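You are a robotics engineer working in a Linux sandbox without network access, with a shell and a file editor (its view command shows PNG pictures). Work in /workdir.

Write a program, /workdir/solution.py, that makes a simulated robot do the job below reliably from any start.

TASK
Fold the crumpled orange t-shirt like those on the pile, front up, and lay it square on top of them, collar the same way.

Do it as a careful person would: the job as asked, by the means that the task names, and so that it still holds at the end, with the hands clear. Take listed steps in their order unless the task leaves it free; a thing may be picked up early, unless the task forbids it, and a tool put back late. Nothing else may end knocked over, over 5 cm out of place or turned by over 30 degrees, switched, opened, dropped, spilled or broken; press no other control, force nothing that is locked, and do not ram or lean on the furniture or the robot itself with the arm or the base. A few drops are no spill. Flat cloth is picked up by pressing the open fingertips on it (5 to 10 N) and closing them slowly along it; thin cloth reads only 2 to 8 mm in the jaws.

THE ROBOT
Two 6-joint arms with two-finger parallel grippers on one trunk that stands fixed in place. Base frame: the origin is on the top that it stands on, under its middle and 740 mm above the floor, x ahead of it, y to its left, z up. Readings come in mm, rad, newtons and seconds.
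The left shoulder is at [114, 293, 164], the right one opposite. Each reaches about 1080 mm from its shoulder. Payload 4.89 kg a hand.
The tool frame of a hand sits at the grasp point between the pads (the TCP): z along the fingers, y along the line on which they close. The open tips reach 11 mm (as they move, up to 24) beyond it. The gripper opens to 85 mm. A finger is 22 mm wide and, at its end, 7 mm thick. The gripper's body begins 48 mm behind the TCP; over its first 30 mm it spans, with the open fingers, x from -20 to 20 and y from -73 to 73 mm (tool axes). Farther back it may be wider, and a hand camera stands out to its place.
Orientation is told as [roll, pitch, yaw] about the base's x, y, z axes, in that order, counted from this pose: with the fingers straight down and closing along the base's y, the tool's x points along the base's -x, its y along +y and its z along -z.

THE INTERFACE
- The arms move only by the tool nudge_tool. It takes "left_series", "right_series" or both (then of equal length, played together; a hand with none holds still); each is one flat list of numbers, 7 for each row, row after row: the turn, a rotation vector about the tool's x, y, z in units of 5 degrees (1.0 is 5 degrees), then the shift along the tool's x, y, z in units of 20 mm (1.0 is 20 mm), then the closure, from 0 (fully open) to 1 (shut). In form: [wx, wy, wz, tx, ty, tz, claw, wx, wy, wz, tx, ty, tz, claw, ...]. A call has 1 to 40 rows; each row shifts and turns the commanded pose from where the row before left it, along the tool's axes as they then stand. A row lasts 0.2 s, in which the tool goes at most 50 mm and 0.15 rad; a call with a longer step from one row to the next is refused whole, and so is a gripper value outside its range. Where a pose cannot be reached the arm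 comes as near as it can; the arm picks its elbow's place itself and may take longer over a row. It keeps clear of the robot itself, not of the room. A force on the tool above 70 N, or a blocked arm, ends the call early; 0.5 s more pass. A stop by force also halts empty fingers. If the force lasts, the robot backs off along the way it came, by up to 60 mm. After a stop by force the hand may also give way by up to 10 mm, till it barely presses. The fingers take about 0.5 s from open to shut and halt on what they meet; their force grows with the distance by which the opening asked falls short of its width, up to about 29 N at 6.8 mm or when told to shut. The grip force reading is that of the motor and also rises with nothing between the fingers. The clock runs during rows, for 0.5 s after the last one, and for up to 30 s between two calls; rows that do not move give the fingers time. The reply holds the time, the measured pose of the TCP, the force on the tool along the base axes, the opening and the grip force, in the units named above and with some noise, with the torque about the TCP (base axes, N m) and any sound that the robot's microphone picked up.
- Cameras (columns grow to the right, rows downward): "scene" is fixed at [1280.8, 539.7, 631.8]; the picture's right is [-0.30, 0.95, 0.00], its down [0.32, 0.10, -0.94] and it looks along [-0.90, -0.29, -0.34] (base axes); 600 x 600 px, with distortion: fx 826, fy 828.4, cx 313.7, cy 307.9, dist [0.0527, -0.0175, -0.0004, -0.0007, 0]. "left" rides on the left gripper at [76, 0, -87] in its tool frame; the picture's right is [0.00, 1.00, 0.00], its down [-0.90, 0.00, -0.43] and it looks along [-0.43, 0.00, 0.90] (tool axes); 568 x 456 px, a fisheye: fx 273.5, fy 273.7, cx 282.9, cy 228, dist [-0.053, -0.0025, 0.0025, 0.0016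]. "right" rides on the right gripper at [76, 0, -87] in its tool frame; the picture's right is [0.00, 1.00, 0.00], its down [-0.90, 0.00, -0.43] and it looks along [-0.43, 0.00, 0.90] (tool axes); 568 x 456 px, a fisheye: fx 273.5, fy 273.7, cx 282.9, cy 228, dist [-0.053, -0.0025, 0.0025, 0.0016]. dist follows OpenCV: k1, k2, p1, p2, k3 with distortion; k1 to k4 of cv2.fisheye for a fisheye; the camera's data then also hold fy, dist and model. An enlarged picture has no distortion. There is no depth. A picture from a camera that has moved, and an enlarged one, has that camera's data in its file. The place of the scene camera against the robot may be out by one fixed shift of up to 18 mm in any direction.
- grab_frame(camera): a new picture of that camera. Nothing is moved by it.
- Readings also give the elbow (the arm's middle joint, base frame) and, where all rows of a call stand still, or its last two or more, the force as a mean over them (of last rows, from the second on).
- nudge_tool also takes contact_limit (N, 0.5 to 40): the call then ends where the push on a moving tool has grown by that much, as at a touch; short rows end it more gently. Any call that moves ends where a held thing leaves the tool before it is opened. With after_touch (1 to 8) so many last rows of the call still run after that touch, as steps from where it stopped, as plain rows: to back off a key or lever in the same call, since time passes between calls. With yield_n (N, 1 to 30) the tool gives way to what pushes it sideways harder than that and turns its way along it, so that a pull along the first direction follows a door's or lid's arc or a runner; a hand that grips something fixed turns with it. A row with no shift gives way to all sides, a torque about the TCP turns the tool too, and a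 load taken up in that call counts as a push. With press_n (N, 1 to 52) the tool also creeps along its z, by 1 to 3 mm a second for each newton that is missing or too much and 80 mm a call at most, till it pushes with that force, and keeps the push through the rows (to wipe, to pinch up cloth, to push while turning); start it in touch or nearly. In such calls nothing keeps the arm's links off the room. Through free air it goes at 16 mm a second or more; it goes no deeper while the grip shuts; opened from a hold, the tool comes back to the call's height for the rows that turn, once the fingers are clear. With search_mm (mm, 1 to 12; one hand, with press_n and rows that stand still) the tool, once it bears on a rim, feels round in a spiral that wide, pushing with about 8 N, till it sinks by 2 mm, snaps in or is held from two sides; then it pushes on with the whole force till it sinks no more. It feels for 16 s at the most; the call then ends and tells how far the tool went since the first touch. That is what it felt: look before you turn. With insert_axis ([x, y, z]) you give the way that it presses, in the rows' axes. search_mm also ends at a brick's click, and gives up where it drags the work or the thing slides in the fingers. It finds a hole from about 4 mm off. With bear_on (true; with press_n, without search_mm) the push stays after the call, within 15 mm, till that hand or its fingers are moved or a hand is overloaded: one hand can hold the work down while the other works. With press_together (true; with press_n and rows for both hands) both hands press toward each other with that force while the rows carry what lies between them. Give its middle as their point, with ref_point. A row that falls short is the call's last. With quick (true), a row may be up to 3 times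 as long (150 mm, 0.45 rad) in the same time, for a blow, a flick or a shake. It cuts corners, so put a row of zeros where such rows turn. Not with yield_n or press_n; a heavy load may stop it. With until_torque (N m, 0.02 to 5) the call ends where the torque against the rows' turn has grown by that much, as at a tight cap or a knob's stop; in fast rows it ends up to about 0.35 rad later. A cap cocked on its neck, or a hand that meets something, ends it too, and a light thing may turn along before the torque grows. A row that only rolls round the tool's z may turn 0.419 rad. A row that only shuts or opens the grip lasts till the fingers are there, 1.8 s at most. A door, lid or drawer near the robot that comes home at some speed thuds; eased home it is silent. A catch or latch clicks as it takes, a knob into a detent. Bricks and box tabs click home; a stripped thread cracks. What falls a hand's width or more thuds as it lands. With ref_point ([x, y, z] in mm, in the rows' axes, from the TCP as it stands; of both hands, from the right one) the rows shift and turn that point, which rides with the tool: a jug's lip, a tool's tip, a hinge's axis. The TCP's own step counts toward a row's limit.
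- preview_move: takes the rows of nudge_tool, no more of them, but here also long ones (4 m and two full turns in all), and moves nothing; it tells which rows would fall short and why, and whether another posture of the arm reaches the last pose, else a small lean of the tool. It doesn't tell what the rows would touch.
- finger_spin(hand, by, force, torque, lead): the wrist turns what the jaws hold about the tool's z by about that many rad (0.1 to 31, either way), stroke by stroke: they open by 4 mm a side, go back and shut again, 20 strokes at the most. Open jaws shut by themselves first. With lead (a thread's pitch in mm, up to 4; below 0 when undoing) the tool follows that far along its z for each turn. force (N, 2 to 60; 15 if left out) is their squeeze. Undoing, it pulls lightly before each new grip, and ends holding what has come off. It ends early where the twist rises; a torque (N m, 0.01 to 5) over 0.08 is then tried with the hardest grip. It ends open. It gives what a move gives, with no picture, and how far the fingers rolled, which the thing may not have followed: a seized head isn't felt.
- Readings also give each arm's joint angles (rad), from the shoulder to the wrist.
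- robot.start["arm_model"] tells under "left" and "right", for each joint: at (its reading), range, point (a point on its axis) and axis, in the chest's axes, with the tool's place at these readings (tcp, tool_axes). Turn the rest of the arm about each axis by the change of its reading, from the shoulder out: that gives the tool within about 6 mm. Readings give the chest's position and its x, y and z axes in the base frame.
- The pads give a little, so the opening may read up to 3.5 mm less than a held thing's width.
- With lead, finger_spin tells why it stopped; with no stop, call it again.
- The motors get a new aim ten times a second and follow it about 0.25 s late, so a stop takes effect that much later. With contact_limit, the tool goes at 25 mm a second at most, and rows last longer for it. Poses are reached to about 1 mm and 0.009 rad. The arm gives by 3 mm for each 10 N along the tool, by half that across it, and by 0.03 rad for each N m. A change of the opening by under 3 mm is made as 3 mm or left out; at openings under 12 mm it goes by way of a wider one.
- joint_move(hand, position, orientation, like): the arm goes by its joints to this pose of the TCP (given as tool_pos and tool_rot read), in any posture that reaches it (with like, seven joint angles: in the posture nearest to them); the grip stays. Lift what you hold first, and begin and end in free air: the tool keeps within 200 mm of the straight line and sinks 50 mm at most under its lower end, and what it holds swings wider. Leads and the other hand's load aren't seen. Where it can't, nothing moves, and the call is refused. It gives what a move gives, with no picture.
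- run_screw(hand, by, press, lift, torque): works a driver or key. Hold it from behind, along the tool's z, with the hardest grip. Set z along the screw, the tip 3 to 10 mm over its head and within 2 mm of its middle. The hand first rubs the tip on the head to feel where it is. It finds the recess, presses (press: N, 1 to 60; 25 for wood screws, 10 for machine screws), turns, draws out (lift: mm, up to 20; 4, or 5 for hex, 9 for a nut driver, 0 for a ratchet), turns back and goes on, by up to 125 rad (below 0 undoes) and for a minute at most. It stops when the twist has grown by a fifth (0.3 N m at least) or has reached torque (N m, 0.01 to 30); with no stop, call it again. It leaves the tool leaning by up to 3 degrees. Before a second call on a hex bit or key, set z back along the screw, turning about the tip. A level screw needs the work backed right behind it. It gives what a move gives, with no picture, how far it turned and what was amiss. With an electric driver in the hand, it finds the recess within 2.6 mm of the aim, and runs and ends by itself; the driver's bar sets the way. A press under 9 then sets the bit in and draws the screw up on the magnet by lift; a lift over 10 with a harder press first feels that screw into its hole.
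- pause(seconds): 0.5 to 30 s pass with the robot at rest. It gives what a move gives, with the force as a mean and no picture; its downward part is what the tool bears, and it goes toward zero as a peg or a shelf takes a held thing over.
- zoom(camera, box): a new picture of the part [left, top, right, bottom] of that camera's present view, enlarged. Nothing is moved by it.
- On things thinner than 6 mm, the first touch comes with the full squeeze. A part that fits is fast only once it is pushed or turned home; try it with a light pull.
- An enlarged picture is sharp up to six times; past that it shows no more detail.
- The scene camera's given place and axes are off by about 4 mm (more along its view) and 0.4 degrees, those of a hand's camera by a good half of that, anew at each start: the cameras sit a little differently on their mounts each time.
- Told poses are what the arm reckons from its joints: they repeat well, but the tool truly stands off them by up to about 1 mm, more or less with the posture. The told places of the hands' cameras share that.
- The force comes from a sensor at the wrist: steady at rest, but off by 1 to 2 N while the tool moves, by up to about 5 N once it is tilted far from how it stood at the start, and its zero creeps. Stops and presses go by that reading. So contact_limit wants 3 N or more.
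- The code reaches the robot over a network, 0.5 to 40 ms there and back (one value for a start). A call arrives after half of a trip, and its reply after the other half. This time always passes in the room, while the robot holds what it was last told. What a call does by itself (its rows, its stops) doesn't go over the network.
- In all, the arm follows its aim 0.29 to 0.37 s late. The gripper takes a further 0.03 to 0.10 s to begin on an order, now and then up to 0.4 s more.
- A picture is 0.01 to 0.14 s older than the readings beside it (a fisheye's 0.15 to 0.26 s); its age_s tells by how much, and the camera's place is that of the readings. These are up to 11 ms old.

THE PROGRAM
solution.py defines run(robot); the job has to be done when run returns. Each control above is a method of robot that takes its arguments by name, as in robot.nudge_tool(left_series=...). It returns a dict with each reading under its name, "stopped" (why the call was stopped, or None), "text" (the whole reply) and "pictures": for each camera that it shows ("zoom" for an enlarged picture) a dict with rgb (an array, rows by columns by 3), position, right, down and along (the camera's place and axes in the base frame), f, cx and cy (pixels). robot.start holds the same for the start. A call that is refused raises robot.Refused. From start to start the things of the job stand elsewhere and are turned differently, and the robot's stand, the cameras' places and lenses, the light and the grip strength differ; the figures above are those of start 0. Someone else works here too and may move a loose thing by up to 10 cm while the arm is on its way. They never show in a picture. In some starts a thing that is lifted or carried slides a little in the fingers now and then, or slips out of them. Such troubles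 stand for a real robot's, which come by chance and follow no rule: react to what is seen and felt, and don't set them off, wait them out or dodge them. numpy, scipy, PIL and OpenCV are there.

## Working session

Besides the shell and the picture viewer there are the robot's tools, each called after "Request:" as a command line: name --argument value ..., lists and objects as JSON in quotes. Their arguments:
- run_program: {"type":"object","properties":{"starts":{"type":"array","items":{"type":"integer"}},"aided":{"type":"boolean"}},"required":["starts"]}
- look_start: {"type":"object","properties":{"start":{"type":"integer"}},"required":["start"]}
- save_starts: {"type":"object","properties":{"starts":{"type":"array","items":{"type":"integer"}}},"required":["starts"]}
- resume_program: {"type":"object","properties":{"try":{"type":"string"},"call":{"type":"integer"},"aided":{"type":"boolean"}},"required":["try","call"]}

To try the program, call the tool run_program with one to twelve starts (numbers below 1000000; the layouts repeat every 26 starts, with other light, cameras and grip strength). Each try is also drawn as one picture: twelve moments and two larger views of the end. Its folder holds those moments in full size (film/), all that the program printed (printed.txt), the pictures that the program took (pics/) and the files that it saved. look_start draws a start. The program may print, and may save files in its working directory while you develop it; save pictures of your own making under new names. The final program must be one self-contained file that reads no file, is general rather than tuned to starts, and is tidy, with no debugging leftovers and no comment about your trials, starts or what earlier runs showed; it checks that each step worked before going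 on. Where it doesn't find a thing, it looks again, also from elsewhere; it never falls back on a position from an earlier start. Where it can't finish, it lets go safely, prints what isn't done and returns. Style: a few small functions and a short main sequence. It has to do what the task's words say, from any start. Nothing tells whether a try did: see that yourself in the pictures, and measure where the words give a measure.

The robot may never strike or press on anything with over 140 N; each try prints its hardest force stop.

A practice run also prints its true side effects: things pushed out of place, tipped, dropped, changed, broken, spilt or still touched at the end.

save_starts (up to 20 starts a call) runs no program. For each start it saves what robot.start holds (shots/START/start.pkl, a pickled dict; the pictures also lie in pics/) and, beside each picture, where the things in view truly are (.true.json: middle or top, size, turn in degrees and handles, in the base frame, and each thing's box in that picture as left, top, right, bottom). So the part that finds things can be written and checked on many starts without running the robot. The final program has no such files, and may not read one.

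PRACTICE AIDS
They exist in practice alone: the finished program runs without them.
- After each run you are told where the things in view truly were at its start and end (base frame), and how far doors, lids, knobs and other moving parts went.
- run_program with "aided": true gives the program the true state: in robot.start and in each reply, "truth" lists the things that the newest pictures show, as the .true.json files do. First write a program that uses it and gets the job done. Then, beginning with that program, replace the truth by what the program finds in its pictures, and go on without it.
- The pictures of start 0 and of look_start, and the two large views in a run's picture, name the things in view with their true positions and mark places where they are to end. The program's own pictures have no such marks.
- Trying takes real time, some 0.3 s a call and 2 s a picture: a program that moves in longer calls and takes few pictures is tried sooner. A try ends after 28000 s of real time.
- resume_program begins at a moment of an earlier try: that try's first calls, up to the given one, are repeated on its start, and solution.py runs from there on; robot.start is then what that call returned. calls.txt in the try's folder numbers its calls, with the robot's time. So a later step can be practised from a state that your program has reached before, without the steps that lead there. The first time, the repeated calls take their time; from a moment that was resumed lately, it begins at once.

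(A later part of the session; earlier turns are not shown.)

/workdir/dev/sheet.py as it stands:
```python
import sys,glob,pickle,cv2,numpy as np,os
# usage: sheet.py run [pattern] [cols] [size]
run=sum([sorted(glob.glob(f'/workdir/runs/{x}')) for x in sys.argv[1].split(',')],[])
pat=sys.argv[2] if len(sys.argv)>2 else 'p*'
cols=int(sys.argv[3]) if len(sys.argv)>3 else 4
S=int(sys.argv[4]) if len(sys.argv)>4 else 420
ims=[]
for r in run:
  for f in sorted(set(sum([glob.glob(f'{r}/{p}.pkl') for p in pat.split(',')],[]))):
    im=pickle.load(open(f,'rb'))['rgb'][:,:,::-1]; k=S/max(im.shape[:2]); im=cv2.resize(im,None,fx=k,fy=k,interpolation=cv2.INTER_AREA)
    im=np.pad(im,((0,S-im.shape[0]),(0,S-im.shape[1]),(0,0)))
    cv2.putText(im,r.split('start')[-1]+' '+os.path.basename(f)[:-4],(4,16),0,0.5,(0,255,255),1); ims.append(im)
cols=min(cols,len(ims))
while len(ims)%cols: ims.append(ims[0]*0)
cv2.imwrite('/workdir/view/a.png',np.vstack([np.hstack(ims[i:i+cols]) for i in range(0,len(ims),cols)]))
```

```bash
cd /workdir && for s in 1013 9 8; do echo "=== $s"; sed -n '/== draw_pile_near/,$p' runs/023_start$s/log.txt | cut -c1-230; done; python dev/sheet.py '023_start1013,023_start9,023_start8' 'p*zoom*' 5 400
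```

```text
=== 1013
== draw_pile_near
== push_pile
  #61 mv25 t=115.2 r=1937 L[120 719 160] F[ 0.5 -0.9 -0.1] w84.8 
  push_pile -> Rectangle(centre=([330.7, 722.4]), collar=([-1., -0.]), length=353.4, width=282.1)
  #62 mv9 t=117.6 r=1940 L[521 723 440] F[ 1.1  0.2 -0.1] w84.8 
  #63 p19 left [[355, -107, 1], [222, -149, 6], [332, -104, 10], [232, -92, 21], [285, -203, 2]] 41.0
  folded_shape -> Rectangle(centre=([334.7, 726.6]), collar=([-1., -0.]), length=355.8, width=282.3)
  draw_pile_near -> Rectangle(centre=([334.7, 726.6]), collar=([-1., -0.]), length=355.8, width=282.3)
== take_packet
  #64 mv10 t=120.4 r=1945 L[380 189 431] F[ 0.7 -0.6 -0.6] w84.8 R[ 381 -190  430] F[ 0.1 -0.3  0. ] w85.1 
  #65 p20 left [[355, -107, 1], [222, -149, 6], [332, -104, 10], [232, -92, 21], [285, -203, 2]] 41.0
  #66 p21 right
  folded_shape -> Rectangle(centre=([279.1, -45.8]), collar=([ 0., -1.]), length=342.2, width=292.0)
  fill 0.9004264582477698
  #67 mv11 t=124.3 r=1991 L[ 181 -127   24] F[ 0.8 -1.2  3. ] w80.0 R[ 393 -121   24] F[0.  0.5 6.2] w80.0 
  #68 mv6 t=126.6 r=2077 L[ 181 -126   34] F[ 1.1  2.4 16.6] w14.1 R[ 396 -122   36] F[-0.7  1.9 16.6] w13.1 
  #69 mv1 t=128.0 r=2157 L[ 181 -127   34] F[ 3.4  4.  23.6] w13.1 R[ 396 -122   36] F[ 2.7  3.2 23.7] w12.5 
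  take_packet -> (Rectangle(centre=([277.8, -45.9]), collar=([ 0., -1.]), length=342.2, width=292.0), {'left': (160.2), 'right': (148.2)})
== lay_on_pile
  #70 mv32 t=135.1 r=2424 L[379 827 288] F[ 1.2 -5.6  0.3] w11.5 R[383 593 270] F[-1.   6.3 -0.6] w11.2 
  #71 mv11 t=138.1 r=2492 L[185 818  94] F[ 1.6 -6.  -1.6] w11.2 R[196 589  84] F[-1.5  6.  -0.2] w10.9 
  #72 p22 zoom [[151, 636, 83], [157, 770, 74], [183, 660, 76], [183, 754, 71], [131, 708, 43]] 114.0
  #73 mv7 t=140.2 r=2523 L[224 819 180] F[ 1.4 -1.5 -1.4] w40.0 R[234 545 146] F[-1.5  1.  -1. ] w40.0 
== withdraw
  #74 mv10 t=143.7 r=2528 R[452   2 428] F[ 0.3 -0.3  0.4] w84.8 
== push_pile
  #75 mv34 t=151.2 r=2578 L[444 732 160] F[0.5 1.2 0.7] w85.1 
  push_pile -> Rectangle(centre=([218. , 721.6]), collar=([-1., -0.]), length=355.8, width=282.3)
== pull_straight
  #76 mv12 t=154.2 r=2581 L[408 723 440] F[ 1.5 -1.4  0.1] w85.1 
  #77 p23 left [[42, 609, 9], [35, 753, 19], [86, 646, 56], [72, 742, 55], [54, 691, 2]] 82.0
  #78 mv14 t=157.9 r=2603 L[264 834  69] F[ 1.2 -0.8  2.2] w50.9 R[283 587  68] F[-1.6  0.5  0.9] w49.9 
  #79 mv6 t=159.7 r=2645 L[264 836  71] F[ 0.5 -1.8  8.2] w7.7 R[283 583  66] F[-2.3  1.3  2.4] w8.3 
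  #80 mv9 t=162.2 r=2697 L[393 842  71] F[-4.  -0.8  8.1] w7.7 R[404 590  68] F[-2.4  1.   1.4] w8.3 
  #81 p24 zoom [[127, 619, 49], [132, 778, 48], [202, 666, 48], [205, 762, 54], [92, 706, 41]] 82.0
  #82 mv7 t=165.1 r=2730 L[393 842 168] F[1.1 0.  0.4] w40.0 R[407 538 139] F[-1.2  1.7  0. ] w40.3 
== withdraw
  #83 mv9 t=167.6 r=2734 R[447  -1 431] F[-0.2  0.   0.2] w84.8 
  #84 mv6 t=169.4 r=2736 R[521 329 246] F[-2.2  0.9  0.3] w84.8 
== inspect
  #85 mv8 t=171.7 r=2739 L[408 721 399] F[ 1.6 -0.8 -0.5] w84.8 
  #86 p25 left [[126, 619, 49], [131, 778, 48], [201, 666, 48], [203, 762, 54], [92, 706, 41]] 76.0
  #87 p26 zoom [[126, 619, 49], [131, 778, 48], [201, 666, 48], [203, 762, 54], [92, 706, 41]] 76.0
  #88 p27 right
  #89 p28 zoom [[126, 619, 49], [131, 778, 48], [201, 666, 48], [203, 762, 54], [92, 706, 41]] 76.0
  #90 p29 zoom [[126, 619, 49], [131, 778, 48], [201, 666, 48], [203, 762, 54], [92, 706, 41]] 76.0
  #91 mv3 t=172.9 r=2746 L[407 722 440] F[ 1.4 -0.3 -0.5] w84.8 
  #92 p30 left [[126, 619, 49], [131, 778, 48], [201, 666, 48], [203, 762, 54], [92, 706, 41]] 76.0
  #93 mv4 t=174.5 r=2749 L[289 722 399] F[ 2.1  0.4 -0.2] w84.8 
  #94 p31 left [[126, 619, 49], [131, 778, 48], [201, 666, 48], [203, 762, 54], [92, 706, 41]] 76.0
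END 174.5
=== 9
== draw_pile_near
== push_pile
  #61 mv23 t=117.8 r=1934 L[ 94 669 164] F[-1.1  0.3  0. ] w85.1 
  push_pile -> Rectangle(centre=([307. , 673.8]), collar=([-1., -0.]), length=351.3, width=279.0)
  #62 mv11 t=120.7 r=1938 L[496 673 441] F[-0.1 -0.2 -0.1] w85.1 
  #63 p19 left [[343, -125, 4], [205, -105, 18], [314, -99, 9], [221, -90, 21], [281, -208, 2]] 41.0
  folded_shape -> Rectangle(centre=([305.5, 672.6]), collar=([-1., -0.]), length=349.2, width=278.2)
  draw_pile_near -> Rectangle(centre=([305.5, 672.6]), collar=([-1., -0.]), length=349.2, width=278.2)
== take_packet
  #64 mv9 t=123.4 r=1943 L[379 191 430] F[ 0.9 -0.5 -0.2] w85.1 R[ 380 -190  430] F[-0.6  0.1 -1. ] w85.1 
  #65 p20 left [[343, -125, 4], [205, -105, 18], [314, -99, 9], [221, -90, 21], [281, -208, 2]] 41.0
  #66 p21 right
  folded_shape -> Rectangle(centre=([266.9, -32.5]), collar=([ 0.1, -1. ]), length=358.9, width=294.1)
  fill 0.8764992577352627
  #67 mv11 t=126.7 r=1963 L[ 175 -127   23] F[0.5 0.4 3. ] w79.5 R[ 390 -110   24] F[-0.3  0.2  1.1] w80.9 
  #68 mv6 t=128.6 r=2019 L[ 176 -126   33] F[0.7 0.7 8.6] w16.0 R[ 394 -111   34] F[-1.2  0.1  4.7] w17.1 
  #69 mv1 t=130.2 r=2079 L[ 175 -128   33] F[ 4.   2.4 11.7] w8.4 R[ 394 -111   33] F[-0.7  1.3  9.4] w12.3 
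  take_packet -> (Rectangle(centre=([270.1, -32.3]), collar=([ 0.1, -1. ]), length=358.9, width=294.1), {'left': (176.8), 'right': (164.8)})
== lay_on_pile
  #70 mv33 t=137.5 r=2286 L[373 774 314] F[ 0.4 -4.8 -0.1] w8.1 R[372 542 297] F[ 0.1  2.5 -2.4] w11.5 
  #71 mv15 t=141.7 r=2450 L[170 772  84] F[ 1.4 -7.1  3. ] w8.1 R[171 547  84] F[-0.2  4.3 -2.9] w11.2 
  #72 p22 zoom [[127, 588, 88], [146, 738, 72], [142, 623, 61], [149, 703, 54], [91, 661, 47]] 112.0
  #73 mv7 t=143.8 r=2491 L[226 773 144] F[ 0.4 -1.5 -1.1] w40.0 R[220 517 145] F[-0.6 -0.5 -3. ] w40.3 
== withdraw
  #74 mv8 t=146.1 r=2494 R[452   0 430] F[-0.6 -0.6 -0.7] w85.1 
== push_pile
  #75 mv30 t=152.8 r=2518 L[490 675 160] F[-0.1 -0.1 -0.8] w85.1 
  push_pile -> Rectangle(centre=([266.8, 672.1]), collar=([-1., -0.]), length=349.2, width=278.2)
== pull_straight
  #76 mv12 t=155.9 r=2566 L[456 672 440] F[ 1.  -0.6 -1.1] w85.1 
  #77 p23 left [[84, 591, 38], [105, 735, 54], [123, 621, 52], [134, 701, 51], [86, 653, 2]] 85.0
  #78 mv13 t=159.5 r=2623 L[341 788  69] F[ 0.3 -0.8  3. ] w50.4 R[330 538  68] F[-0.2 -0.3  1.2] w50.1 
  #79 mv6 t=162.1 r=2675 L[340 790  71] F[-1.5 -1.2  7.7] w7.6 R[330 536  68] F[-1.7 -1.4  4.1] w5.9 
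  #80 mv8 t=164.4 r=2720 L[445 792  71] F[-4.3 -0.9  7.3] w7.6 R[448 538  68] F[-3.1 -1.2  3.9] w5.9 
  #81 p24 zoom [[180, 590, 50], [215, 736, 56], [223, 620, 45], [246, 700, 58], [110, 649, 41]] 75.0
  #82 mv7 t=166.6 r=2754 L[445 791 167] F[ 0.3  0.  -0.8] w40.3 R[452 486 135] F[ 0.  -0.7 -1.8] w40.9 
== withdraw
  #83 mv9 t=170.0 r=2757 R[451   1 432] F[-0.2  0.5 -1. ] w85.1 
  #84 mv7 t=172.2 r=2759 R[520 330 248] F[-1.3 -1.  -2. ] w85.1 
== inspect
  #85 mv8 t=174.6 r=2761 L[458 673 400] F[ 1.  -0.5 -0.8] w85.1 
  #86 p25 left [[180, 590, 49], [213, 736, 56], [222, 620, 44], [244, 700, 56], [110, 649, 41]] 71.0
  #87 p26 zoom [[180, 590, 49], [213, 736, 56], [222, 620, 44], [244, 700, 56], [110, 649, 41]] 71.0
  #88 p27 right
  #89 p28 zoom [[180, 590, 49], [213, 736, 56], [222, 620, 44], [244, 700, 56], [110, 649, 41]] 71.0
  #90 p29 zoom [[180, 590, 49], [213, 736, 56], [222, 620, 44], [244, 700, 56], [110, 649, 41]] 71.0
  #91 mv3 t=176.1 r=2768 L[456 672 440] F[ 0.8  0.1 -1. ] w85.1 
  #92 p30 left [[180, 590, 49], [213, 736, 56], [222, 620, 44], [244, 700, 56], [110, 649, 41]] 71.0
  #93 mv4 t=177.7 r=2771 L[337 672 400] F[ 0.7 -0.2 -0.5] w85.1 
  #94 p31 left [[180, 590, 49], [213, 736, 56], [222, 620, 44], [244, 700, 56], [110, 649, 41]] 71.0
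END 177.7
=== 8
== draw_pile_near
== push_pile
  #79 mv25 t=156.5 r=2411 L[121 722 162] F[-0.8  0.5 -0.3] w85.3 
  push_pile -> Rectangle(centre=([331.9, 723.5]), collar=([-1., -0.]), length=353.7, width=280.3)
  #80 mv9 t=158.9 r=2414 L[523 722 439] F[-0.2  0.2 -0.4] w85.3 
  #81 p23 left [[316, -112, 1], [209, -140, 8], [321, -85, 9], [218, -95, 18], [291, -205, 2]] 36.0
  folded_shape -> Rectangle(centre=([334.3, 726.2]), collar=([-1., -0.]), length=351.5, width=281.0)
  draw_pile_near -> Rectangle(centre=([334.3, 726.2]), collar=([-1., -0.]), length=351.5, width=281.0)
== take_packet
  #82 mv10 t=161.7 r=2418 L[380 190 431] F[ 0.4  0.6 -0.3] w85.3 R[ 381 -190  430] F[ 0.9 -0.1 -0.5] w85.3 
  #83 p24 left [[316, -112, 1], [209, -140, 8], [321, -85, 9], [218, -95, 18], [291, -205, 2]] 36.0
  #84 p25 right
  folded_shape -> Rectangle(centre=([274., -43.]), collar=([-0., -1.]), length=358.0, width=288.0)
  fill 0.8879965859714463
  #85 mv11 t=164.8 r=2433 L[ 175 -132   24] F[0.  0.3 1.2] w79.2 R[ 387 -131   26] F[0.3 0.3 4.2] w79.6 
  #86 mv6 t=166.6 r=2476 L[ 175 -130   33] F[0.7 1.6 7.9] w15.5 R[ 391 -129   35] F[ 0.6  1.4 10.3] w13.7 
  #87 mv1 t=168.0 r=2526 L[ 175 -130   32] F[ 2.4  2.6 12.6] w10.7 R[ 391 -131   34] F[ 0.6  1.4 12.1] w7.1 
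  take_packet -> (Rectangle(centre=([271.9, -43. ]), collar=([-0., -1.]), length=358.0, width=288.0), {'left': (170.0), 'right': (156.0)})
== lay_on_pile
  #88 mv33 t=175.2 r=2668 L[399 824 312] F[-0.2 -1.8 -0.5] w10.1 R[406 593 297] F[-0.9  1.3 -0.1] w6.3 
  #89 mv13 t=178.6 r=2724 L[188 815  93] F[ 1.3 -1.2  0.3] w9.7 R[196 590  84] F[ 2.7  0.6 -1. ] w4.8 
  #90 p26 zoom [[300, 851, 41], [171, 781, 78], [238, 706, 40], [268, 703, 49], [139, 704, 27]] 101.0
  #91 mv7 t=180.8 r=2746 L[226 817 179] F[ 0.2  0.8 -0.7] w40.3 R[233 548 144] F[ 2.2 -0.4 -1.6] w40.3 
== withdraw
  #92 mv10 t=184.2 r=2748 R[453   2 430] F[ 0.7  0.5 -0.5] w85.3 
== push_pile
  #93 mv33 t=191.5 r=2776 L[438 730 160] F[0.  0.2 0.2] w85.3 
  push_pile -> Rectangle(centre=([213.4, 721.2]), collar=([-1., -0.]), length=351.5, width=281.0)
== pull_straight
  #94 mv12 t=194.5 r=2779 L[405 722 440] F[-0.4  0.7 -0.5] w85.3 
  #95 p27 left [[201, 845, 41], [39, 768, 44], [139, 700, 40], [171, 697, 49], [45, 703, 2]] 82.0
  #96 mv14 t=199.0 r=2803 L[292 844  69] F[-0.1  0.   3.9] w50.0 R[306 595  68] F[ 0.7 -0.5  0.4] w50.0 
  #97 mv6 t=201.4 r=2840 L[291 845  72] F[-2.8 -2.3  8. ] w7.6 R[310 593  67] F[-0.2  0.   3.9] w6.7 
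  #98 mv8 t=203.6 r=2890 L[392 843  72] F[-5.6 -1.3  8.8] w7.6 R[401 590  69] F[-2.5  0.8  2.6] w6.3 
  #99 p28 zoom [[232, 834, 47], [137, 784, 50], [218, 699, 40], [257, 697, 63], [74, 701, 41]] 82.0
  #100 mv7 t=205.6 r=2929 L[393 843 168] F[ 0.  -0.1 -0.2] w40.3 R[405 538 136] F[-0.1  0.3  0.6] w40.3 
== withdraw
  #101 mv9 t=208.9 r=2934 R[451   0 430] F[0.7 0.  0. ] w84.8 
  #102 mv6 t=210.8 r=2937 R[519 330 248] F[ 1.5 -1.  -1.1] w84.8 
== inspect
  #103 mv8 t=213.1 r=2940 L[404 722 400] F[ 0.4  0.4 -0.5] w85.3 
  #104 p29 left [[230, 834, 47], [136, 783, 50], [218, 699, 40], [256, 697, 62], [74, 701, 41]] 81.0
  #105 p30 zoom [[230, 834, 47], [136, 783, 50], [218, 699, 40], [256, 697, 62], [74, 701, 41]] 81.0
  #106 p31 right
  #107 p32 zoom [[230, 834, 47], [136, 783, 50], [218, 699, 40], [256, 697, 62], [74, 701, 41]] 81.0
  #108 p33 zoom [[230, 834, 47], [136, 783, 50], [218, 699, 40], [256, 697, 62], [74, 701, 41]] 81.0
  #109 mv3 t=214.4 r=2950 L[404 721 441] F[ 0.   0.6 -0.6] w85.3 
  #110 p34 left [[230, 834, 47], [136, 783, 50], [218, 699, 40], [256, 697, 62], [74, 701, 41]] 81.0
  #111 mv4 t=216.0 r=2953 L[284 721 399] F[ 0.1  0.  -0.1] w85.3 
  #112 p35 left [[230, 834, 47], [136, 783, 50], [218, 699, 40], [256, 697, 62], [74, 701, 41]] 81.0
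END 216.0
```

View /workdir/view/a.png

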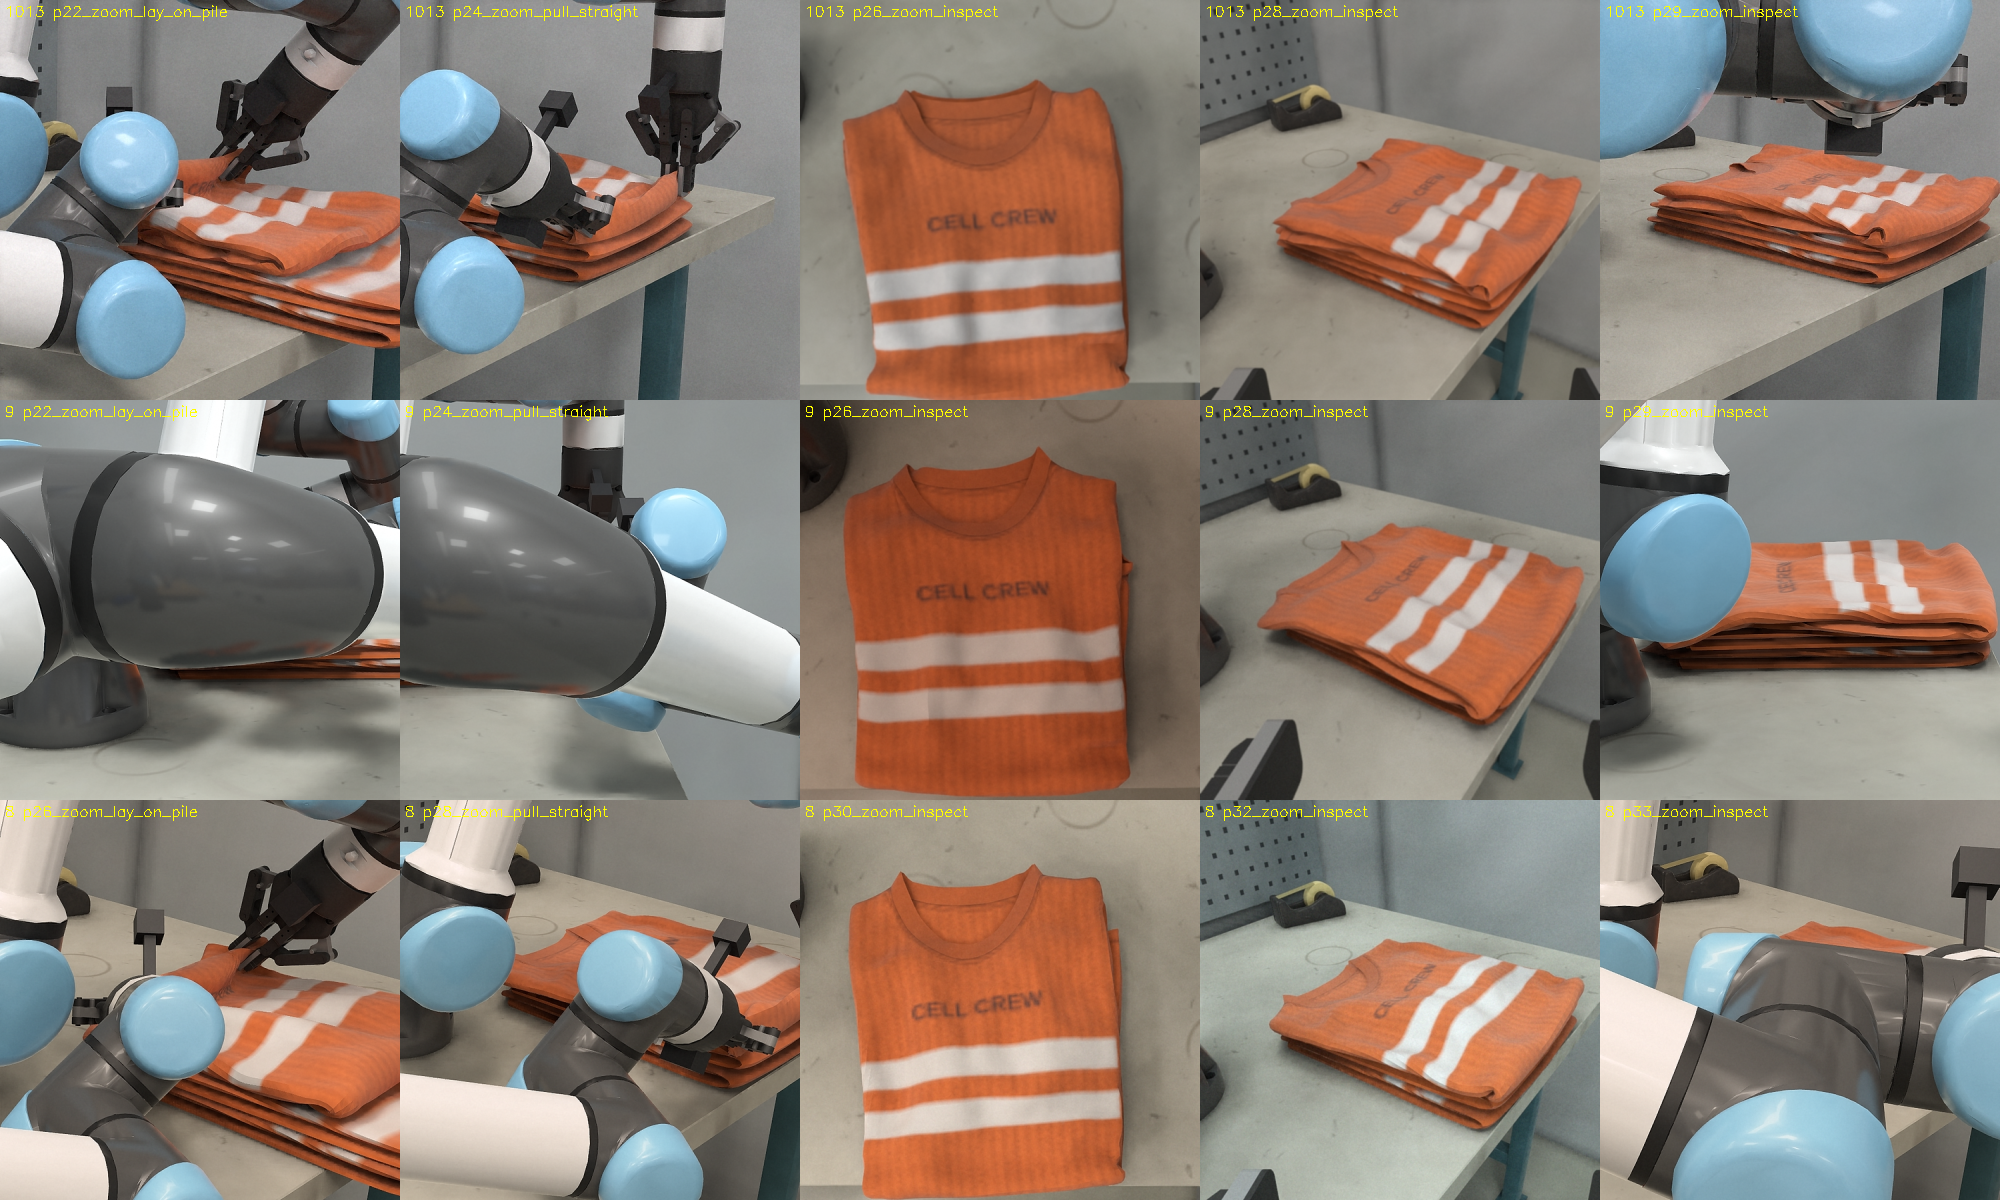

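```bash
cd /workdir && for s in 1 1008 17 19; do echo "=== $s"; sed -n '/== draw_pile_near/,$p' runs/023_start$s/log.txt | cut -c1-260; done
```

```text
=== 1
== draw_pile_near
== push_pile
  #61 mv21 t=116.0 r=1869 L[102 723 161] F[-0.2  0.5 -0.4] w84.7 
  push_pile -> Rectangle(centre=([311.5, 722. ]), collar=([-1., 0.]), length=352.0, width=280.0)
  #62 mv9 t=118.5 r=1872 L[502 724 439] F[-0.3  0.7 -0.4] w84.7 
  #63 p19 left [[371, -144, 10], [238, -126, 1], [328, -93, 5], [231, -87, 22], [282, -206, 2]] 39.0
  folded_shape -> Rectangle(centre=([317.9, 723.7]), collar=([-1., -0.]), length=353.0, width=282.1)
  draw_pile_near -> Rectangle(centre=([317.9, 723.7]), collar=([-1., -0.]), length=353.0, width=282.1)
== take_packet
  #64 mv10 t=121.4 r=1878 L[378 191 430] F[ 0.   1.  -0.2] w84.7 R[ 380 -190  430] F[ 0.2 -0.2  0.4] w85.0 
  #65 p20 left [[371, -144, 10], [238, -126, 1], [328, -93, 5], [231, -87, 22], [282, -206, 2]] 39.0
  #66 p21 right
  folded_shape -> Rectangle(centre=([280.4, -36.5]), collar=([ 0.1, -1. ]), length=346.7, width=290.7)
  fill 0.9018170744788456
  #67 mv10 t=124.4 r=1902 L[ 189 -128   25] F[-1.3  1.3  6.7] w81.9 R[ 395 -107   24] F[ 0.7 -1.4  2.1] w80.8 
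  #68 mv6 t=127.0 r=1991 L[ 190 -127   35] F[ 0.7 -1.2 10.9] w7.7 R[ 400 -108   34] F[-1.3  0.1  8.2] w16.4 
  #69 mv1 t=127.9 r=2025 L[ 189 -126   34] F[ 3.  -2.4 14.6] w7.7 R[ 399 -108   34] F[-0.4  2.1 10.8] w16.8 
  take_packet -> (Rectangle(centre=([279.7, -36.6]), collar=([ 0.1, -1. ]), length=346.7, width=290.7), {'left': (160.1), 'right': (160.7)})
== lay_on_pile
  #70 mv32 t=135.1 r=2274 L[390 821 307] F[-0.3 -3.6 -0.4] w5.6 R[390 597 283] F[0.  4.9 0.3] w14.0 
  #71 mv12 t=139.0 r=2366 L[196 818  88] F[ 1.  -2.1  0. ] w4.9 R[196 595  85] F[0.8 4.1 1.1] w13.6 
  #72 p22 zoom [[163, 637, 80], [379, 524, 2], [280, 728, 40], [225, 732, 40], [140, 718, 41]] 112.0
  #73 mv7 t=142.0 r=2398 L[246 819 162] F[-0.1  1.2 -0.7] w39.9 R[231 549 145] F[-0.8  0.8  0.2] w40.2 
== withdraw
  #74 mv10 t=144.8 r=2401 R[451   0 429] F[-0.1 -0.6 -0.2] w85.0 
== push_pile
  #75 mv30 t=151.5 r=2424 L[491 728 160] F[-0.5  0.5 -0.4] w85.0 
  push_pile -> Rectangle(centre=([266. , 722.5]), collar=([-1., -0.]), length=353.0, width=282.1)
== pull_straight
  #76 mv12 t=155.5 r=2428 L[455 724 440] F[-0.5  0.7 -0.1] w85.0 
  #77 p23 left [[121, 634, 59], [359, 522, 2], [256, 724, 40], [202, 729, 40], [114, 715, 41]] 101.0
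  #78 mv14 t=159.2 r=2447 L[363 830  68] F[-0.4  0.5  0. ] w50.0 R[343 582  71] F[-0.5  0.9  5.7] w50.4 
  #79 mv6 t=162.1 r=2515 L[362 832  69] F[-0.4  0.4  0.1] w0.0 R[341 577  71] F[-5.3  0.  10.8] w10.5 
  #80 mv1 t=163.0 r=2533 L[362 831  68] F[-0.4  0.3 -0.2] w0.0 R[342 578  70] F[-7.9 -0.5 15.8] w10.8 
  #81 mv7 t=165.1 r=2574 L[362 830 168] F[-0.1  0.4 -0.2] w40.2 R[350 526 132] F[-0.9  0.9  0.6] w39.9 
  #82 mv7 t=167.2 r=2580 L[457 723 440] F[-0.7  1.2 -0.7] w85.0 
  #83 p24 left [[119, 632, 58], [356, 521, 2], [256, 724, 40], [202, 730, 41], [113, 714, 41]] 96.0
  #84 mv9 t=169.8 r=2595 L[362 828  69] F[-0.6  0.4 -0.1] w50.0 R[356 576  70] F[-0.6  1.4  5.3] w50.0 
  #85 mv6 t=171.7 r=2633 L[362 826  68] F[-0.1  0.5 -0.2] w0.0 R[353 573  70] F[-4.  -1.6  9.2] w8.8 
  #86 mv7 t=173.8 r=2667 L[362 826 168] F[-0.3  0.6 -0.3] w39.9 R[354 521 135] F[-0.8  1.   0.4] w39.9 
  #87 mv7 t=175.9 r=2673 L[456 724 441] F[-0.4  0.7 -0.2] w85.0 
  #88 p25 left [[119, 630, 57], [352, 518, 2], [256, 724, 40], [202, 731, 41], [113, 713, 41]] 90.0
  #89 mv9 t=179.2 r=2691 L[363 820  68] F[-0.9  0.6  0.3] w49.7 R[358 570  68] F[-0.5  0.9  3.7] w50.4 
  #90 mv6 t=181.1 r=2718 L[364 821  69] F[-0.3  0.1  0.1] w0.0 R[358 567  68] F[-2.1  0.9  4.2] w8.0 
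  #91 mv7 t=183.4 r=2734 L[364 821 169] F[-0.4  0.4 -0.5] w39.9 R[359 515 137] F[-1.3  1.2  0.8] w39.9 
END 183.4
=== 1008
== draw_pile_near
== push_pile
  #61 mv23 t=116.7 r=1890 L[ 90 667 165] F[ 1.5 -0.8 -1.2] w85.2 
  push_pile -> Rectangle(centre=([306. , 671.8]), collar=([-1., -0.]), length=355.0, width=283.0)
  #62 mv11 t=119.6 r=1894 L[495 672 442] F[-1.4  0.   0.2] w85.2 
  #63 p19 left [[338, -135, 1], [239, -133, 1], [312, -117, 10], [219, -97, 26], [260, -228, 2]] 42.0
  folded_shape -> Rectangle(centre=([298.8, 670.9]), collar=([-1., -0.]), length=355.7, width=283.2)
  draw_pile_near -> Rectangle(centre=([298.8, 670.9]), collar=([-1., -0.]), length=355.7, width=283.2)
== take_packet
  #64 mv9 t=122.2 r=1899 L[379 191 429] F[-0.6  0.2  0.1] w85.2 R[ 380 -191  431] F[ 0.  -0.3 -0.8] w85.2 
  #65 p20 left [[338, -135, 1], [239, -133, 1], [312, -117, 10], [219, -97, 26], [260, -228, 2]] 42.0
  #66 p21 right
  folded_shape -> Rectangle(centre=([263.8, -60. ]), collar=([-0., -1.]), length=360.8, width=284.6)
  fill 0.902226113792173
  #67 mv12 t=125.7 r=1923 L[ 168 -146   24] F[ 0.5 -0.2  3.8] w80.0 R[ 371 -153   25] F[-0.5 -0.1  5.2] w80.4 
  #68 mv6 t=128.2 r=2013 L[ 169 -145   30] F[-0.3 -0.6  2.2] w2.4 R[ 376 -151   36] F[ 0.1  1.4 12.1] w11.6 
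  #69 mv1 t=129.1 r=2045 L[ 168 -145   31] F[ 0.8 -0.6  1.1] w2.4 R[ 375 -152   36] F[ 3.3  1.5 17.1] w11.2 
  take_packet -> (Rectangle(centre=([266.3, -60.1]), collar=([-0., -1.]), length=360.8, width=284.6), {'left': (170.3), 'right': (167.8)})
== lay_on_pile
  #70 mv33 t=136.4 r=2224 L[368 764 326] F[-0.4 -2.  -0.1] w2.0 R[369 546 291] F[-0.9 -0.2 -1.1] w8.0 
  #71 mv14 t=140.2 r=2363 L[159 764  83] F[-3.1 -3.1  1.9] w2.0 R[160 553  83] F[-1.5  0.9  0.7] w7.6 
  #72 p22 zoom [[137, 599, 60], [319, 458, 36], [333, 773, 57], [190, 652, 40], [87, 669, 32]] 136.0
  #73 mv7 t=142.4 r=2409 L[216 765 143] F[-4.1 -0.8  1.3] w40.4 R[208 524 144] F[-2.5 -1.5 -0.9] w40.8 
== withdraw
  #74 mv8 t=144.8 r=2418 R[449  -1 430] F[-0.1 -0.1 -0.9] w85.2 
== push_pile
  #75 mv29 t=151.2 r=2440 L[491 673 160] F[ 0.4 -0.2  0.3] w85.2 
  push_pile -> Rectangle(centre=([264.6, 670.4]), collar=([-1., -0.]), length=355.7, width=283.2)
== pull_straight
  #76 mv12 t=154.3 r=2446 L[455 671 440] F[-1.   0.   0.3] w85.2 
  #77 p23 left [[132, 601, 53], [315, 456, 33], [323, 773, 56], [181, 650, 40], [84, 667, 2]] 135.0
  #78 mv12 t=157.6 r=2460 L[372 738  68] F[0.3 0.3 0.6] w50.0 R[406 491  69] F[-1.  -1.1 -0.1] w50.8 
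  #79 mv6 t=159.5 r=2481 L[373 738  68] F[ 0.  -0.4  0.2] w0.0 R[404 488  68] F[-0.7 -0.5 -0.3] w0.0 
  #80 mv7 t=161.6 r=2495 L[372 738 168] F[ 1.1 -1.  -0.9] w39.6 R[403 442 146] F[-0.5 -0.8 -0.7] w39.6 
  #81 mv7 t=163.7 r=2497 L[455 670 440] F[-0.7  0.5  0.6] w85.2 
  #82 p24 left [[132, 601, 53], [314, 456, 33], [325, 774, 54], [181, 650, 40], [84, 667, 2]] 134.0
  #83 mv9 t=166.3 r=2510 L[373 736  69] F[ 0.7 -0.7  0.7] w50.4 R[400 490  70] F[-0.3 -0.5  0.2] w50.8 
  #84 mv6 t=168.2 r=2532 L[372 738  68] F[-0.2  0.1 -0.3] w0.0 R[400 487  68] F[-0.1 -0.6 -0.6] w0.0 
  #85 mv7 t=170.3 r=2554 L[372 738 168] F[-0.3 -0.5  0.9] w40.4 R[400 440 146] F[-0.8 -0.4 -0.6] w39.6 
  #86 mv7 t=172.4 r=2557 L[455 670 440] F[-1.  -0.2  0.4] w85.2 
  #87 p25 left [[132, 601, 53], [314, 456, 33], [326, 775, 53], [181, 650, 40], [84, 667, 2]] 134.0
  #88 mv9 t=175.0 r=2572 L[372 737  68] F[-1.   0.4  0.6] w50.4 R[402 489  70] F[-0.5 -0.5  0.4] w48.4 
  #89 mv6 t=176.9 r=2596 L[372 737  68] F[-0.2 -0.6  0.2] w0.0 R[402 486  68] F[-0.4 -0.5 -0.7] w0.0 
  #90 mv7 t=179.0 r=2613 L[372 736 168] F[ 0.7  0.3 -0.2] w39.6 R[402 440 146] F[-0.2 -0.6 -0.9] w40.4 
END 179.0
=== 17
== draw_pile_near
== push_pile
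  #61 mv23 t=117.0 r=1857 L[ 93 671 166] F[ 0.   0.5 -1.2] w85.3 
  push_pile -> Rectangle(centre=([307.7, 675.1]), collar=([-1., -0.]), length=354.6, width=281.5)
  #62 mv11 t=119.8 r=1859 L[497 675 441] F[-0.9  0.1 -0.1] w85.3 
  #63 p19 left [[337, -141, 2], [214, -119, 1], [321, -98, 7], [217, -100, 20], [268, -216, 2]] 42.0
  folded_shape -> Rectangle(centre=([297.4, 670.6]), collar=([-1., 0.]), length=356.8, width=280.8)
  draw_pile_near -> Rectangle(centre=([297.4, 670.6]), collar=([-1., 0.]), length=356.8, width=280.8)
== take_packet
  #64 mv9 t=122.5 r=1865 L[378 191 431] F[-0.3  0.4  0.2] w85.3 R[ 380 -191  430] F[ 0.1  1.1 -0.2] w85.3 
  #65 p20 left [[337, -141, 2], [214, -119, 1], [321, -98, 7], [217, -100, 20], [268, -216, 2]] 42.0
  #66 p21 right
  folded_shape -> Rectangle(centre=([268., -44.]), collar=([-0., -1.]), length=352.0, width=288.0)
  fill 0.8776830808080809
  #67 mv11 t=125.8 r=1885 L[ 171 -129   25] F[-1.   0.4  4.3] w79.6 R[ 385 -128   24] F[-0.2  0.7  2.1] w79.2 
  #68 mv6 t=128.0 r=1958 L[ 174 -128   36] F[-1.6  1.  14. ] w11.2 R[ 387 -128   36] F[-0.8  0.6  9.5] w12.9 
  #69 mv1 t=129.6 r=2019 L[ 173 -129   35] F[ 0.6  3.1 21.4] w9.5 R[ 387 -128   35] F[-0.2  0.2 16.2] w12.9 
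  take_packet -> (Rectangle(centre=([271.7, -44. ]), collar=([-0., -1.]), length=352.0, width=288.0), {'left': (164.0), 'right': (164.0)})
== lay_on_pile
  #70 mv34 t=137.2 r=2285 L[356 767 304] F[-0.3 -5.2  0.1] w8.5 R[352 538 290] F[3.6 0.  1.1] w11.6 
  !! an arm has no room for a move ('left', 'table', 35, '13/14', array([159.7, 769.9,  83.1]), array([-1.1,  0.4,  2.1,  1.6,  2.6, -2.2])) ('right', 'joint', 24, '0/14', array([336.8, 540.4, 266.9]), array([1.1, 1. , 0.9, 3.1, 1.1, 3. ])) ('between', np.floa
END 137.2
=== 19
== draw_pile_near
== push_pile
  #75 mv26 t=141.2 r=2513 L[ 75 673 164] F[ 1.   0.7 -1.9] w84.8 
  push_pile -> Rectangle(centre=([287.8, 677.5]), collar=([-1., -0.]), length=351.4, width=280.2)
  #76 mv11 t=144.0 r=2517 L[477 677 441] F[-0.4 -0.2 -0.5] w84.8 
  #77 p22 left [[349, -106, -136], [246, -165, 5], [353, -122, 8], [236, -92, 14], [271, -247, 2]] 38.0
  folded_shape -> Rectangle(centre=([274.7, 682.7]), collar=([-1., -0.]), length=366.4, width=280.0)
  draw_pile_near -> Rectangle(centre=([274.7, 682.7]), collar=([-1., -0.]), length=366.4, width=280.0)
== take_packet
  #78 mv9 t=146.6 r=2523 L[378 191 432] F[ 0.4 -0.9  0.4] w84.8 R[ 380 -190  430] F[ 0.5 -0.2 -0.2] w85.1 
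  #79 p23 left [[349, -106, -136], [246, -165, 5], [353, -122, 8], [236, -92, 14], [271, -247, 2]] 38.0
  #80 p24 right
  folded_shape -> Rectangle(centre=([276.4, -61.7]), collar=([ 0., -1.]), length=372.5, width=278.2)
  fill 0.831922766119945
  #81 mv12 t=150.6 r=2555 L[ 187 -162   23] F[-0.2 -0.2  1.6] w80.1 R[ 354 -150   26] F[-0.2  0.4  0.9] w81.5 
  #82 mv6 t=153.0 r=2616 L[ 188 -160   34] F[ 1.6  1.8 10.2] w9.2 R[ 362 -152   33] F[-1.  -0.4  3.4] w4.5 
  #83 mv1 t=153.8 r=2636 L[ 188 -161   34] F[ 3.5  3.6 16.6] w9.2 R[ 360 -151   33] F[ 0.9 -0.3  3.6] w4.5 
  take_packet -> (Rectangle(centre=([265.1, -62.2]), collar=([ 0., -1.]), length=372.5, width=278.2), {'left': (176.6), 'right': (169.6)})
== lay_on_pile
  #84 mv33 t=161.1 r=2757 L[365 766 324] F[ 0.6 -2.2 -0.7] w8.1 R[366 579 319] F[ 1.8 -1.4 -0.7] w3.9 
  !! an arm has no room for a move ('left', 'table', 35, '14/15', array([150.2, 762.5,  83.1]), array([-1.1,  0.4,  2.1,  1.6,  2.6, -2.2])) ('right', 'mast', 4, '14/15', array([146.7, 587.1,  83.1]), array([1.1, 1.5, 0.2, 2.3, 0.4, 2.1])) ('between', np.float
END 161.1
```

```bash
cd /workdir && for s in 12 26 1006 7; do echo "=== $s"; sed -n '/== draw_pile_near/,$p' runs/023_start$s/log.txt | cut -c1-300; done; echo; echo === 11; tail -n 22 runs/023_start11/log.txt | cut -c1-260
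```

```text
=== 12
== draw_pile_near
== push_pile
  #61 mv25 t=119.5 r=1949 L[124 725 160] F[ 0.1 -0.1 -0.2] w85.2 
  push_pile -> Rectangle(centre=([333.9, 728.5]), collar=([-1., -0.]), length=353.9, width=281.9)
  #62 mv9 t=123.0 r=1953 L[523 731 441] F[-0.1 -0.1  0.1] w85.2 
  #63 p19 left [[321, -154, 1], [182, -143, 1], [293, -133, 11], [218, -99, 16], [247, -229, 2]] 50.0
  folded_shape -> Rectangle(centre=([335.8, 732.5]), collar=([-1., -0.]), length=354.5, width=280.7)
  draw_pile_near -> Rectangle(centre=([335.8, 732.5]), collar=([-1., -0.]), length=354.5, width=280.7)
== take_packet
  #64 mv10 t=125.8 r=1957 L[378 191 430] F[0.4 0.1 0.2] w85.2 R[ 380 -190  430] F[-0.8  0.7  0.1] w85.2 
  #65 p20 left [[321, -154, 1], [182, -143, 1], [293, -133, 11], [218, -99, 16], [247, -229, 2]] 50.0
  #66 p21 right
  folded_shape -> Rectangle(centre=([253.7, -50.7]), collar=([-0., -1.]), length=353.0, width=294.4)
  fill 0.8678928301792003
  #67 mv12 t=130.0 r=1994 L[ 150 -133   24] F[ 0.2 -0.8  4. ] w83.2 R[ 367 -137   22] F[-0.4  0.3  1.1] w79.2 
  #68 mv6 t=131.9 r=2052 L[ 151 -133   36] F[ 0.1  3.8 16.5] w22.3 R[ 369 -136   33] F[-1.5  0.7  5.4] w12.0 
  #69 mv1 t=133.4 r=2108 L[ 151 -134   35] F[ 0.1  3.6 27.1] w12.4 R[ 368 -137   32] F[-1.5  1.7  9.2] w8.8 
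  take_packet -> (Rectangle(centre=([260.6, -50.8]), collar=([-0., -1.]), length=353.0, width=294.4), {'left': (96.0), 'right': (154.2)})
== lay_on_pile
  !! a place is out of reach
END 133.4
=== 26
== draw_pile_near
== push_pile
  #61 mv24 t=117.3 r=1815 L[102 722 160] F[-0.1  0.  -0.1] w85.2 
  push_pile -> Rectangle(centre=([312.2, 725. ]), collar=([-1., -0.]), length=357.0, width=283.5)
  #62 mv9 t=119.8 r=1818 L[500 726 441] F[ 0.3  0.7 -0.6] w85.2 
  #63 p19 left [[361, -154, 4], [234, -144, 4], [323, -121, 13], [226, -103, 17], [268, -231, 2]] 37.0
  folded_shape -> Rectangle(centre=([310.9, 727.9]), collar=([-1., -0.]), length=356.0, width=282.5)
  draw_pile_near -> Rectangle(centre=([310.9, 727.9]), collar=([-1., -0.]), length=356.0, width=282.5)
== take_packet
  #64 mv10 t=122.7 r=1823 L[379 191 430] F[ 1.   0.1 -0.4] w85.2 R[ 381 -190  430] F[0. 1. 0.] w85.2 
  #65 p20 left [[361, -154, 4], [234, -144, 4], [323, -121, 13], [226, -103, 17], [268, -231, 2]] 37.0
  #66 p21 right
  folded_shape -> Rectangle(centre=([267., -56.]), collar=([-0., -1.]), length=368.0, width=298.0)
  fill 0.8869273416982784
  #67 mv12 t=126.7 r=1852 L[ 168 -150   24] F[ 0.7 -0.2  1.4] w80.3 R[ 381 -150   24] F[ 0.8 -0.1  1.8] w79.0 
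  #68 mv6 t=128.6 r=1898 L[ 169 -148   34] F[0.4 0.9 7.7] w14.3 R[ 386 -148   35] F[-0.7  1.2  8.1] w13.9 
  #69 mv1 t=130.1 r=1956 L[ 169 -149   33] F[ 3.4  1.1 15.5] w8.1 R[ 385 -148   34] F[ 0.5  0.1 13.1] w8.7 
  take_packet -> (Rectangle(centre=([271.5, -56. ]), collar=([-0., -1.]), length=368.0, width=298.0), {'left': (180.0), 'right': (168.0)})
== lay_on_pile
  !! a place is out of reach
END 130.1
=== 1006
== draw_pile_near
== push_pile
  #61 mv25 t=117.3 r=1886 L[124 720 161] F[ 0.5 -0.5 -0.6] w85.1 
  push_pile -> Rectangle(centre=([331.8, 725.3]), collar=([-1., -0.]), length=349.8, width=280.1)
  #62 mv9 t=119.8 r=1889 L[522 726 439] F[ 1.1 -0.3 -0.1] w85.1 
  #63 p19 left [[342, -121, 1], [222, -146, 2], [319, -118, 12], [210, -110, 16], [259, -225, 2]] 38.0
  folded_shape -> Rectangle(centre=([335. , 729.2]), collar=([-1., -0.]), length=348.2, width=280.6)
  draw_pile_near -> Rectangle(centre=([335. , 729.2]), collar=([-1., -0.]), length=348.2, width=280.6)
== take_packet
  #64 mv10 t=122.6 r=1894 L[379 191 431] F[ 1.2 -0.6 -0.1] w85.1 R[ 380 -191  430] F[ 0.   0.6 -0.1] w84.8 
  #65 p20 left [[342, -121, 1], [222, -146, 2], [319, -118, 12], [210, -110, 16], [259, -225, 2]] 38.0
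  #66 p21 right
  folded_shape -> Rectangle(centre=([268.2, -60.4]), collar=([-0., -1.]), length=344.9, width=283.3)
  fill 0.8834774575214196
  #67 mv11 t=126.5 r=1929 L[ 164 -138   24] F[ 0.2 -0.9  1.9] w79.5 R[ 373 -143   25] F[0.1 0.8 2.9] w79.2 
  #68 mv6 t=128.5 r=1986 L[ 168 -137   34] F[1.  1.6 9.9] w18.8 R[ 375 -144   36] F[-1.8  2.3 15.5] w16.0 
  #69 mv1 t=130.0 r=2034 L[ 167 -138   34] F[ 4.2  1.9 16.4] w12.9 R[ 374 -144   36] F[-1.6  3.8 19.3] w12.9 
  take_packet -> (Rectangle(centre=([268.5, -60.4]), collar=([-0., -1.]), length=344.9, width=283.3), {'left': (156.4), 'right': (158.5)})
== lay_on_pile
  !! an arm has no room for a move ('left', 'back', 30, '12/32', array([298.7, 179.7, 316.8]), array([ 0.4, -0.4,  2. ,  1.5,  1.6, -0.4])) ('right', 'joint', -16, '28/32', array([392. , 606.6, 290.1]), array([1.1, 1.4, 0.1, 2.7, 1.3, 3. ])) ('between', np.float64(15.506222104056974))
END 130.0
=== 7
== draw_pile_near
== push_pile
  #61 mv23 t=120.2 r=2026 L[ 70 667 164] F[0.2 0.6 1.4] w85.3 
  push_pile -> Rectangle(centre=([285.5, 670.4]), collar=([-1., -0.]), length=353.6, width=281.0)
  #62 mv12 t=123.3 r=2030 L[476 672 442] F[-0.7 -0.1 -0.5] w85.3 
  #63 p19 left [[361, -120, 1], [226, -121, 1], [323, -124, 14], [239, -95, 29], [270, -215, 2]] 43.0
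  folded_shape -> Rectangle(centre=([279.9, 670.6]), collar=([-1., -0.]), length=352.5, width=280.6)
  draw_pile_near -> Rectangle(centre=([279.9, 670.6]), collar=([-1., -0.]), length=352.5, width=280.6)
== take_packet
  #64 mv9 t=126.0 r=2035 L[379 190 430] F[-0.5 -0.3 -0.3] w85.3 R[ 380 -191  429] F[-0.3 -0.3 -0.6] w85.3 
  #65 p20 left [[361, -120, 1], [226, -121, 1], [323, -124, 14], [239, -95, 29], [270, -215, 2]] 43.0
  #66 p21 right
  folded_shape -> Rectangle(centre=([273.1, -49.3]), collar=([ 0., -1.]), length=353.2, width=286.3)
  fill 0.8251651935894525
  !! the cloth is not where it should lie
END 126.0

=== 11
  #36 mv9 t=55.7 r=901 R[237  22 229] F[-1.9 -0.2 -1.1] w85.3 
  #37 p13 right
  lowest_corner -> [317.6 74.2 248. ]
  #38 mv4 t=57.2 r=924 R[318  74 248] F[-1.7 -0.7 -1.2] w85.3 
  #39 mv3 t=59.1 r=955 R[317  75 258] F[-2.  -0.4 -1.2] w2.9 
  #40 mv13 t=62.5 r=1035 L[300 387 620] F[ 0.6 -0.3 -0.9] w2.2 R[ 300 -388  620] F[-0.5  0.8 -0.6] w2.9 
  #41 mv14 t=64.8 r=1077 L[301 413 620] F[ 0.8 -2.4 -1. ] w2.5 R[ 300 -413  619] F[-0.2  2.3 -0.4] w2.9 stopped in row 9 (left hand): the force on the tool changed by as much as was asked; the c
  stretch -> 825.9
  spread_diagonal -> left
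== lay_yoke
  #42 mv21 t=69.7 r=1183 L[336 379  49] F[ 0.7 -1.5  0.7] w2.5 R[ 347 -317  421] F[-0.2  0.4 -1.2] w2.9 
  #43 mv7 t=71.8 r=1228 L[336 394 147] F[-0.6 -0.5 -0.7] w40.3 
== take_shoulder
  #44 mv8 t=74.0 r=1265 L[339 130 400] F[ 1.4  1.1 -0.1] w85.3 
  #45 p14 left [[305, -298, 18], [339, -336, 411], [291, -320, 1], [294, 223, 9], [277, -4, 2]] 437.0
  find_neck -> (([284., 4.]), np.int64(156), (1.2))
  #46 mv10 t=76.9 r=1342 L[ 268 -223   34] F[ 3.3  0.7 10.8] w46.1 
  #47 mv6 t=79.5 r=1409 L[ 270 -220   32] F[ 2.8  1.1 12.2] w4.0 
  #48 mv9 t=81.9 r=1475 L[ 254 -113  437] F[ 1.5  1.2 -0.8] w3.6 
  #49 mv10 t=84.5 r=1556 L[354 222 596] F[ 0.1 -1.  -0.4] w2.2 R[ 336 -281  582] F[-0.3 -0.1  0.1] w2.9 stopped in row 10 (left hand): the force on the tool passed its limit at 70 N (the reading
  !! a move was stopped: stopped in row 10 (left hand): the force on the tool passed its limit at 70 N (the readings are from after the stop); the commanded pose is now the measured one
END 84.5
```

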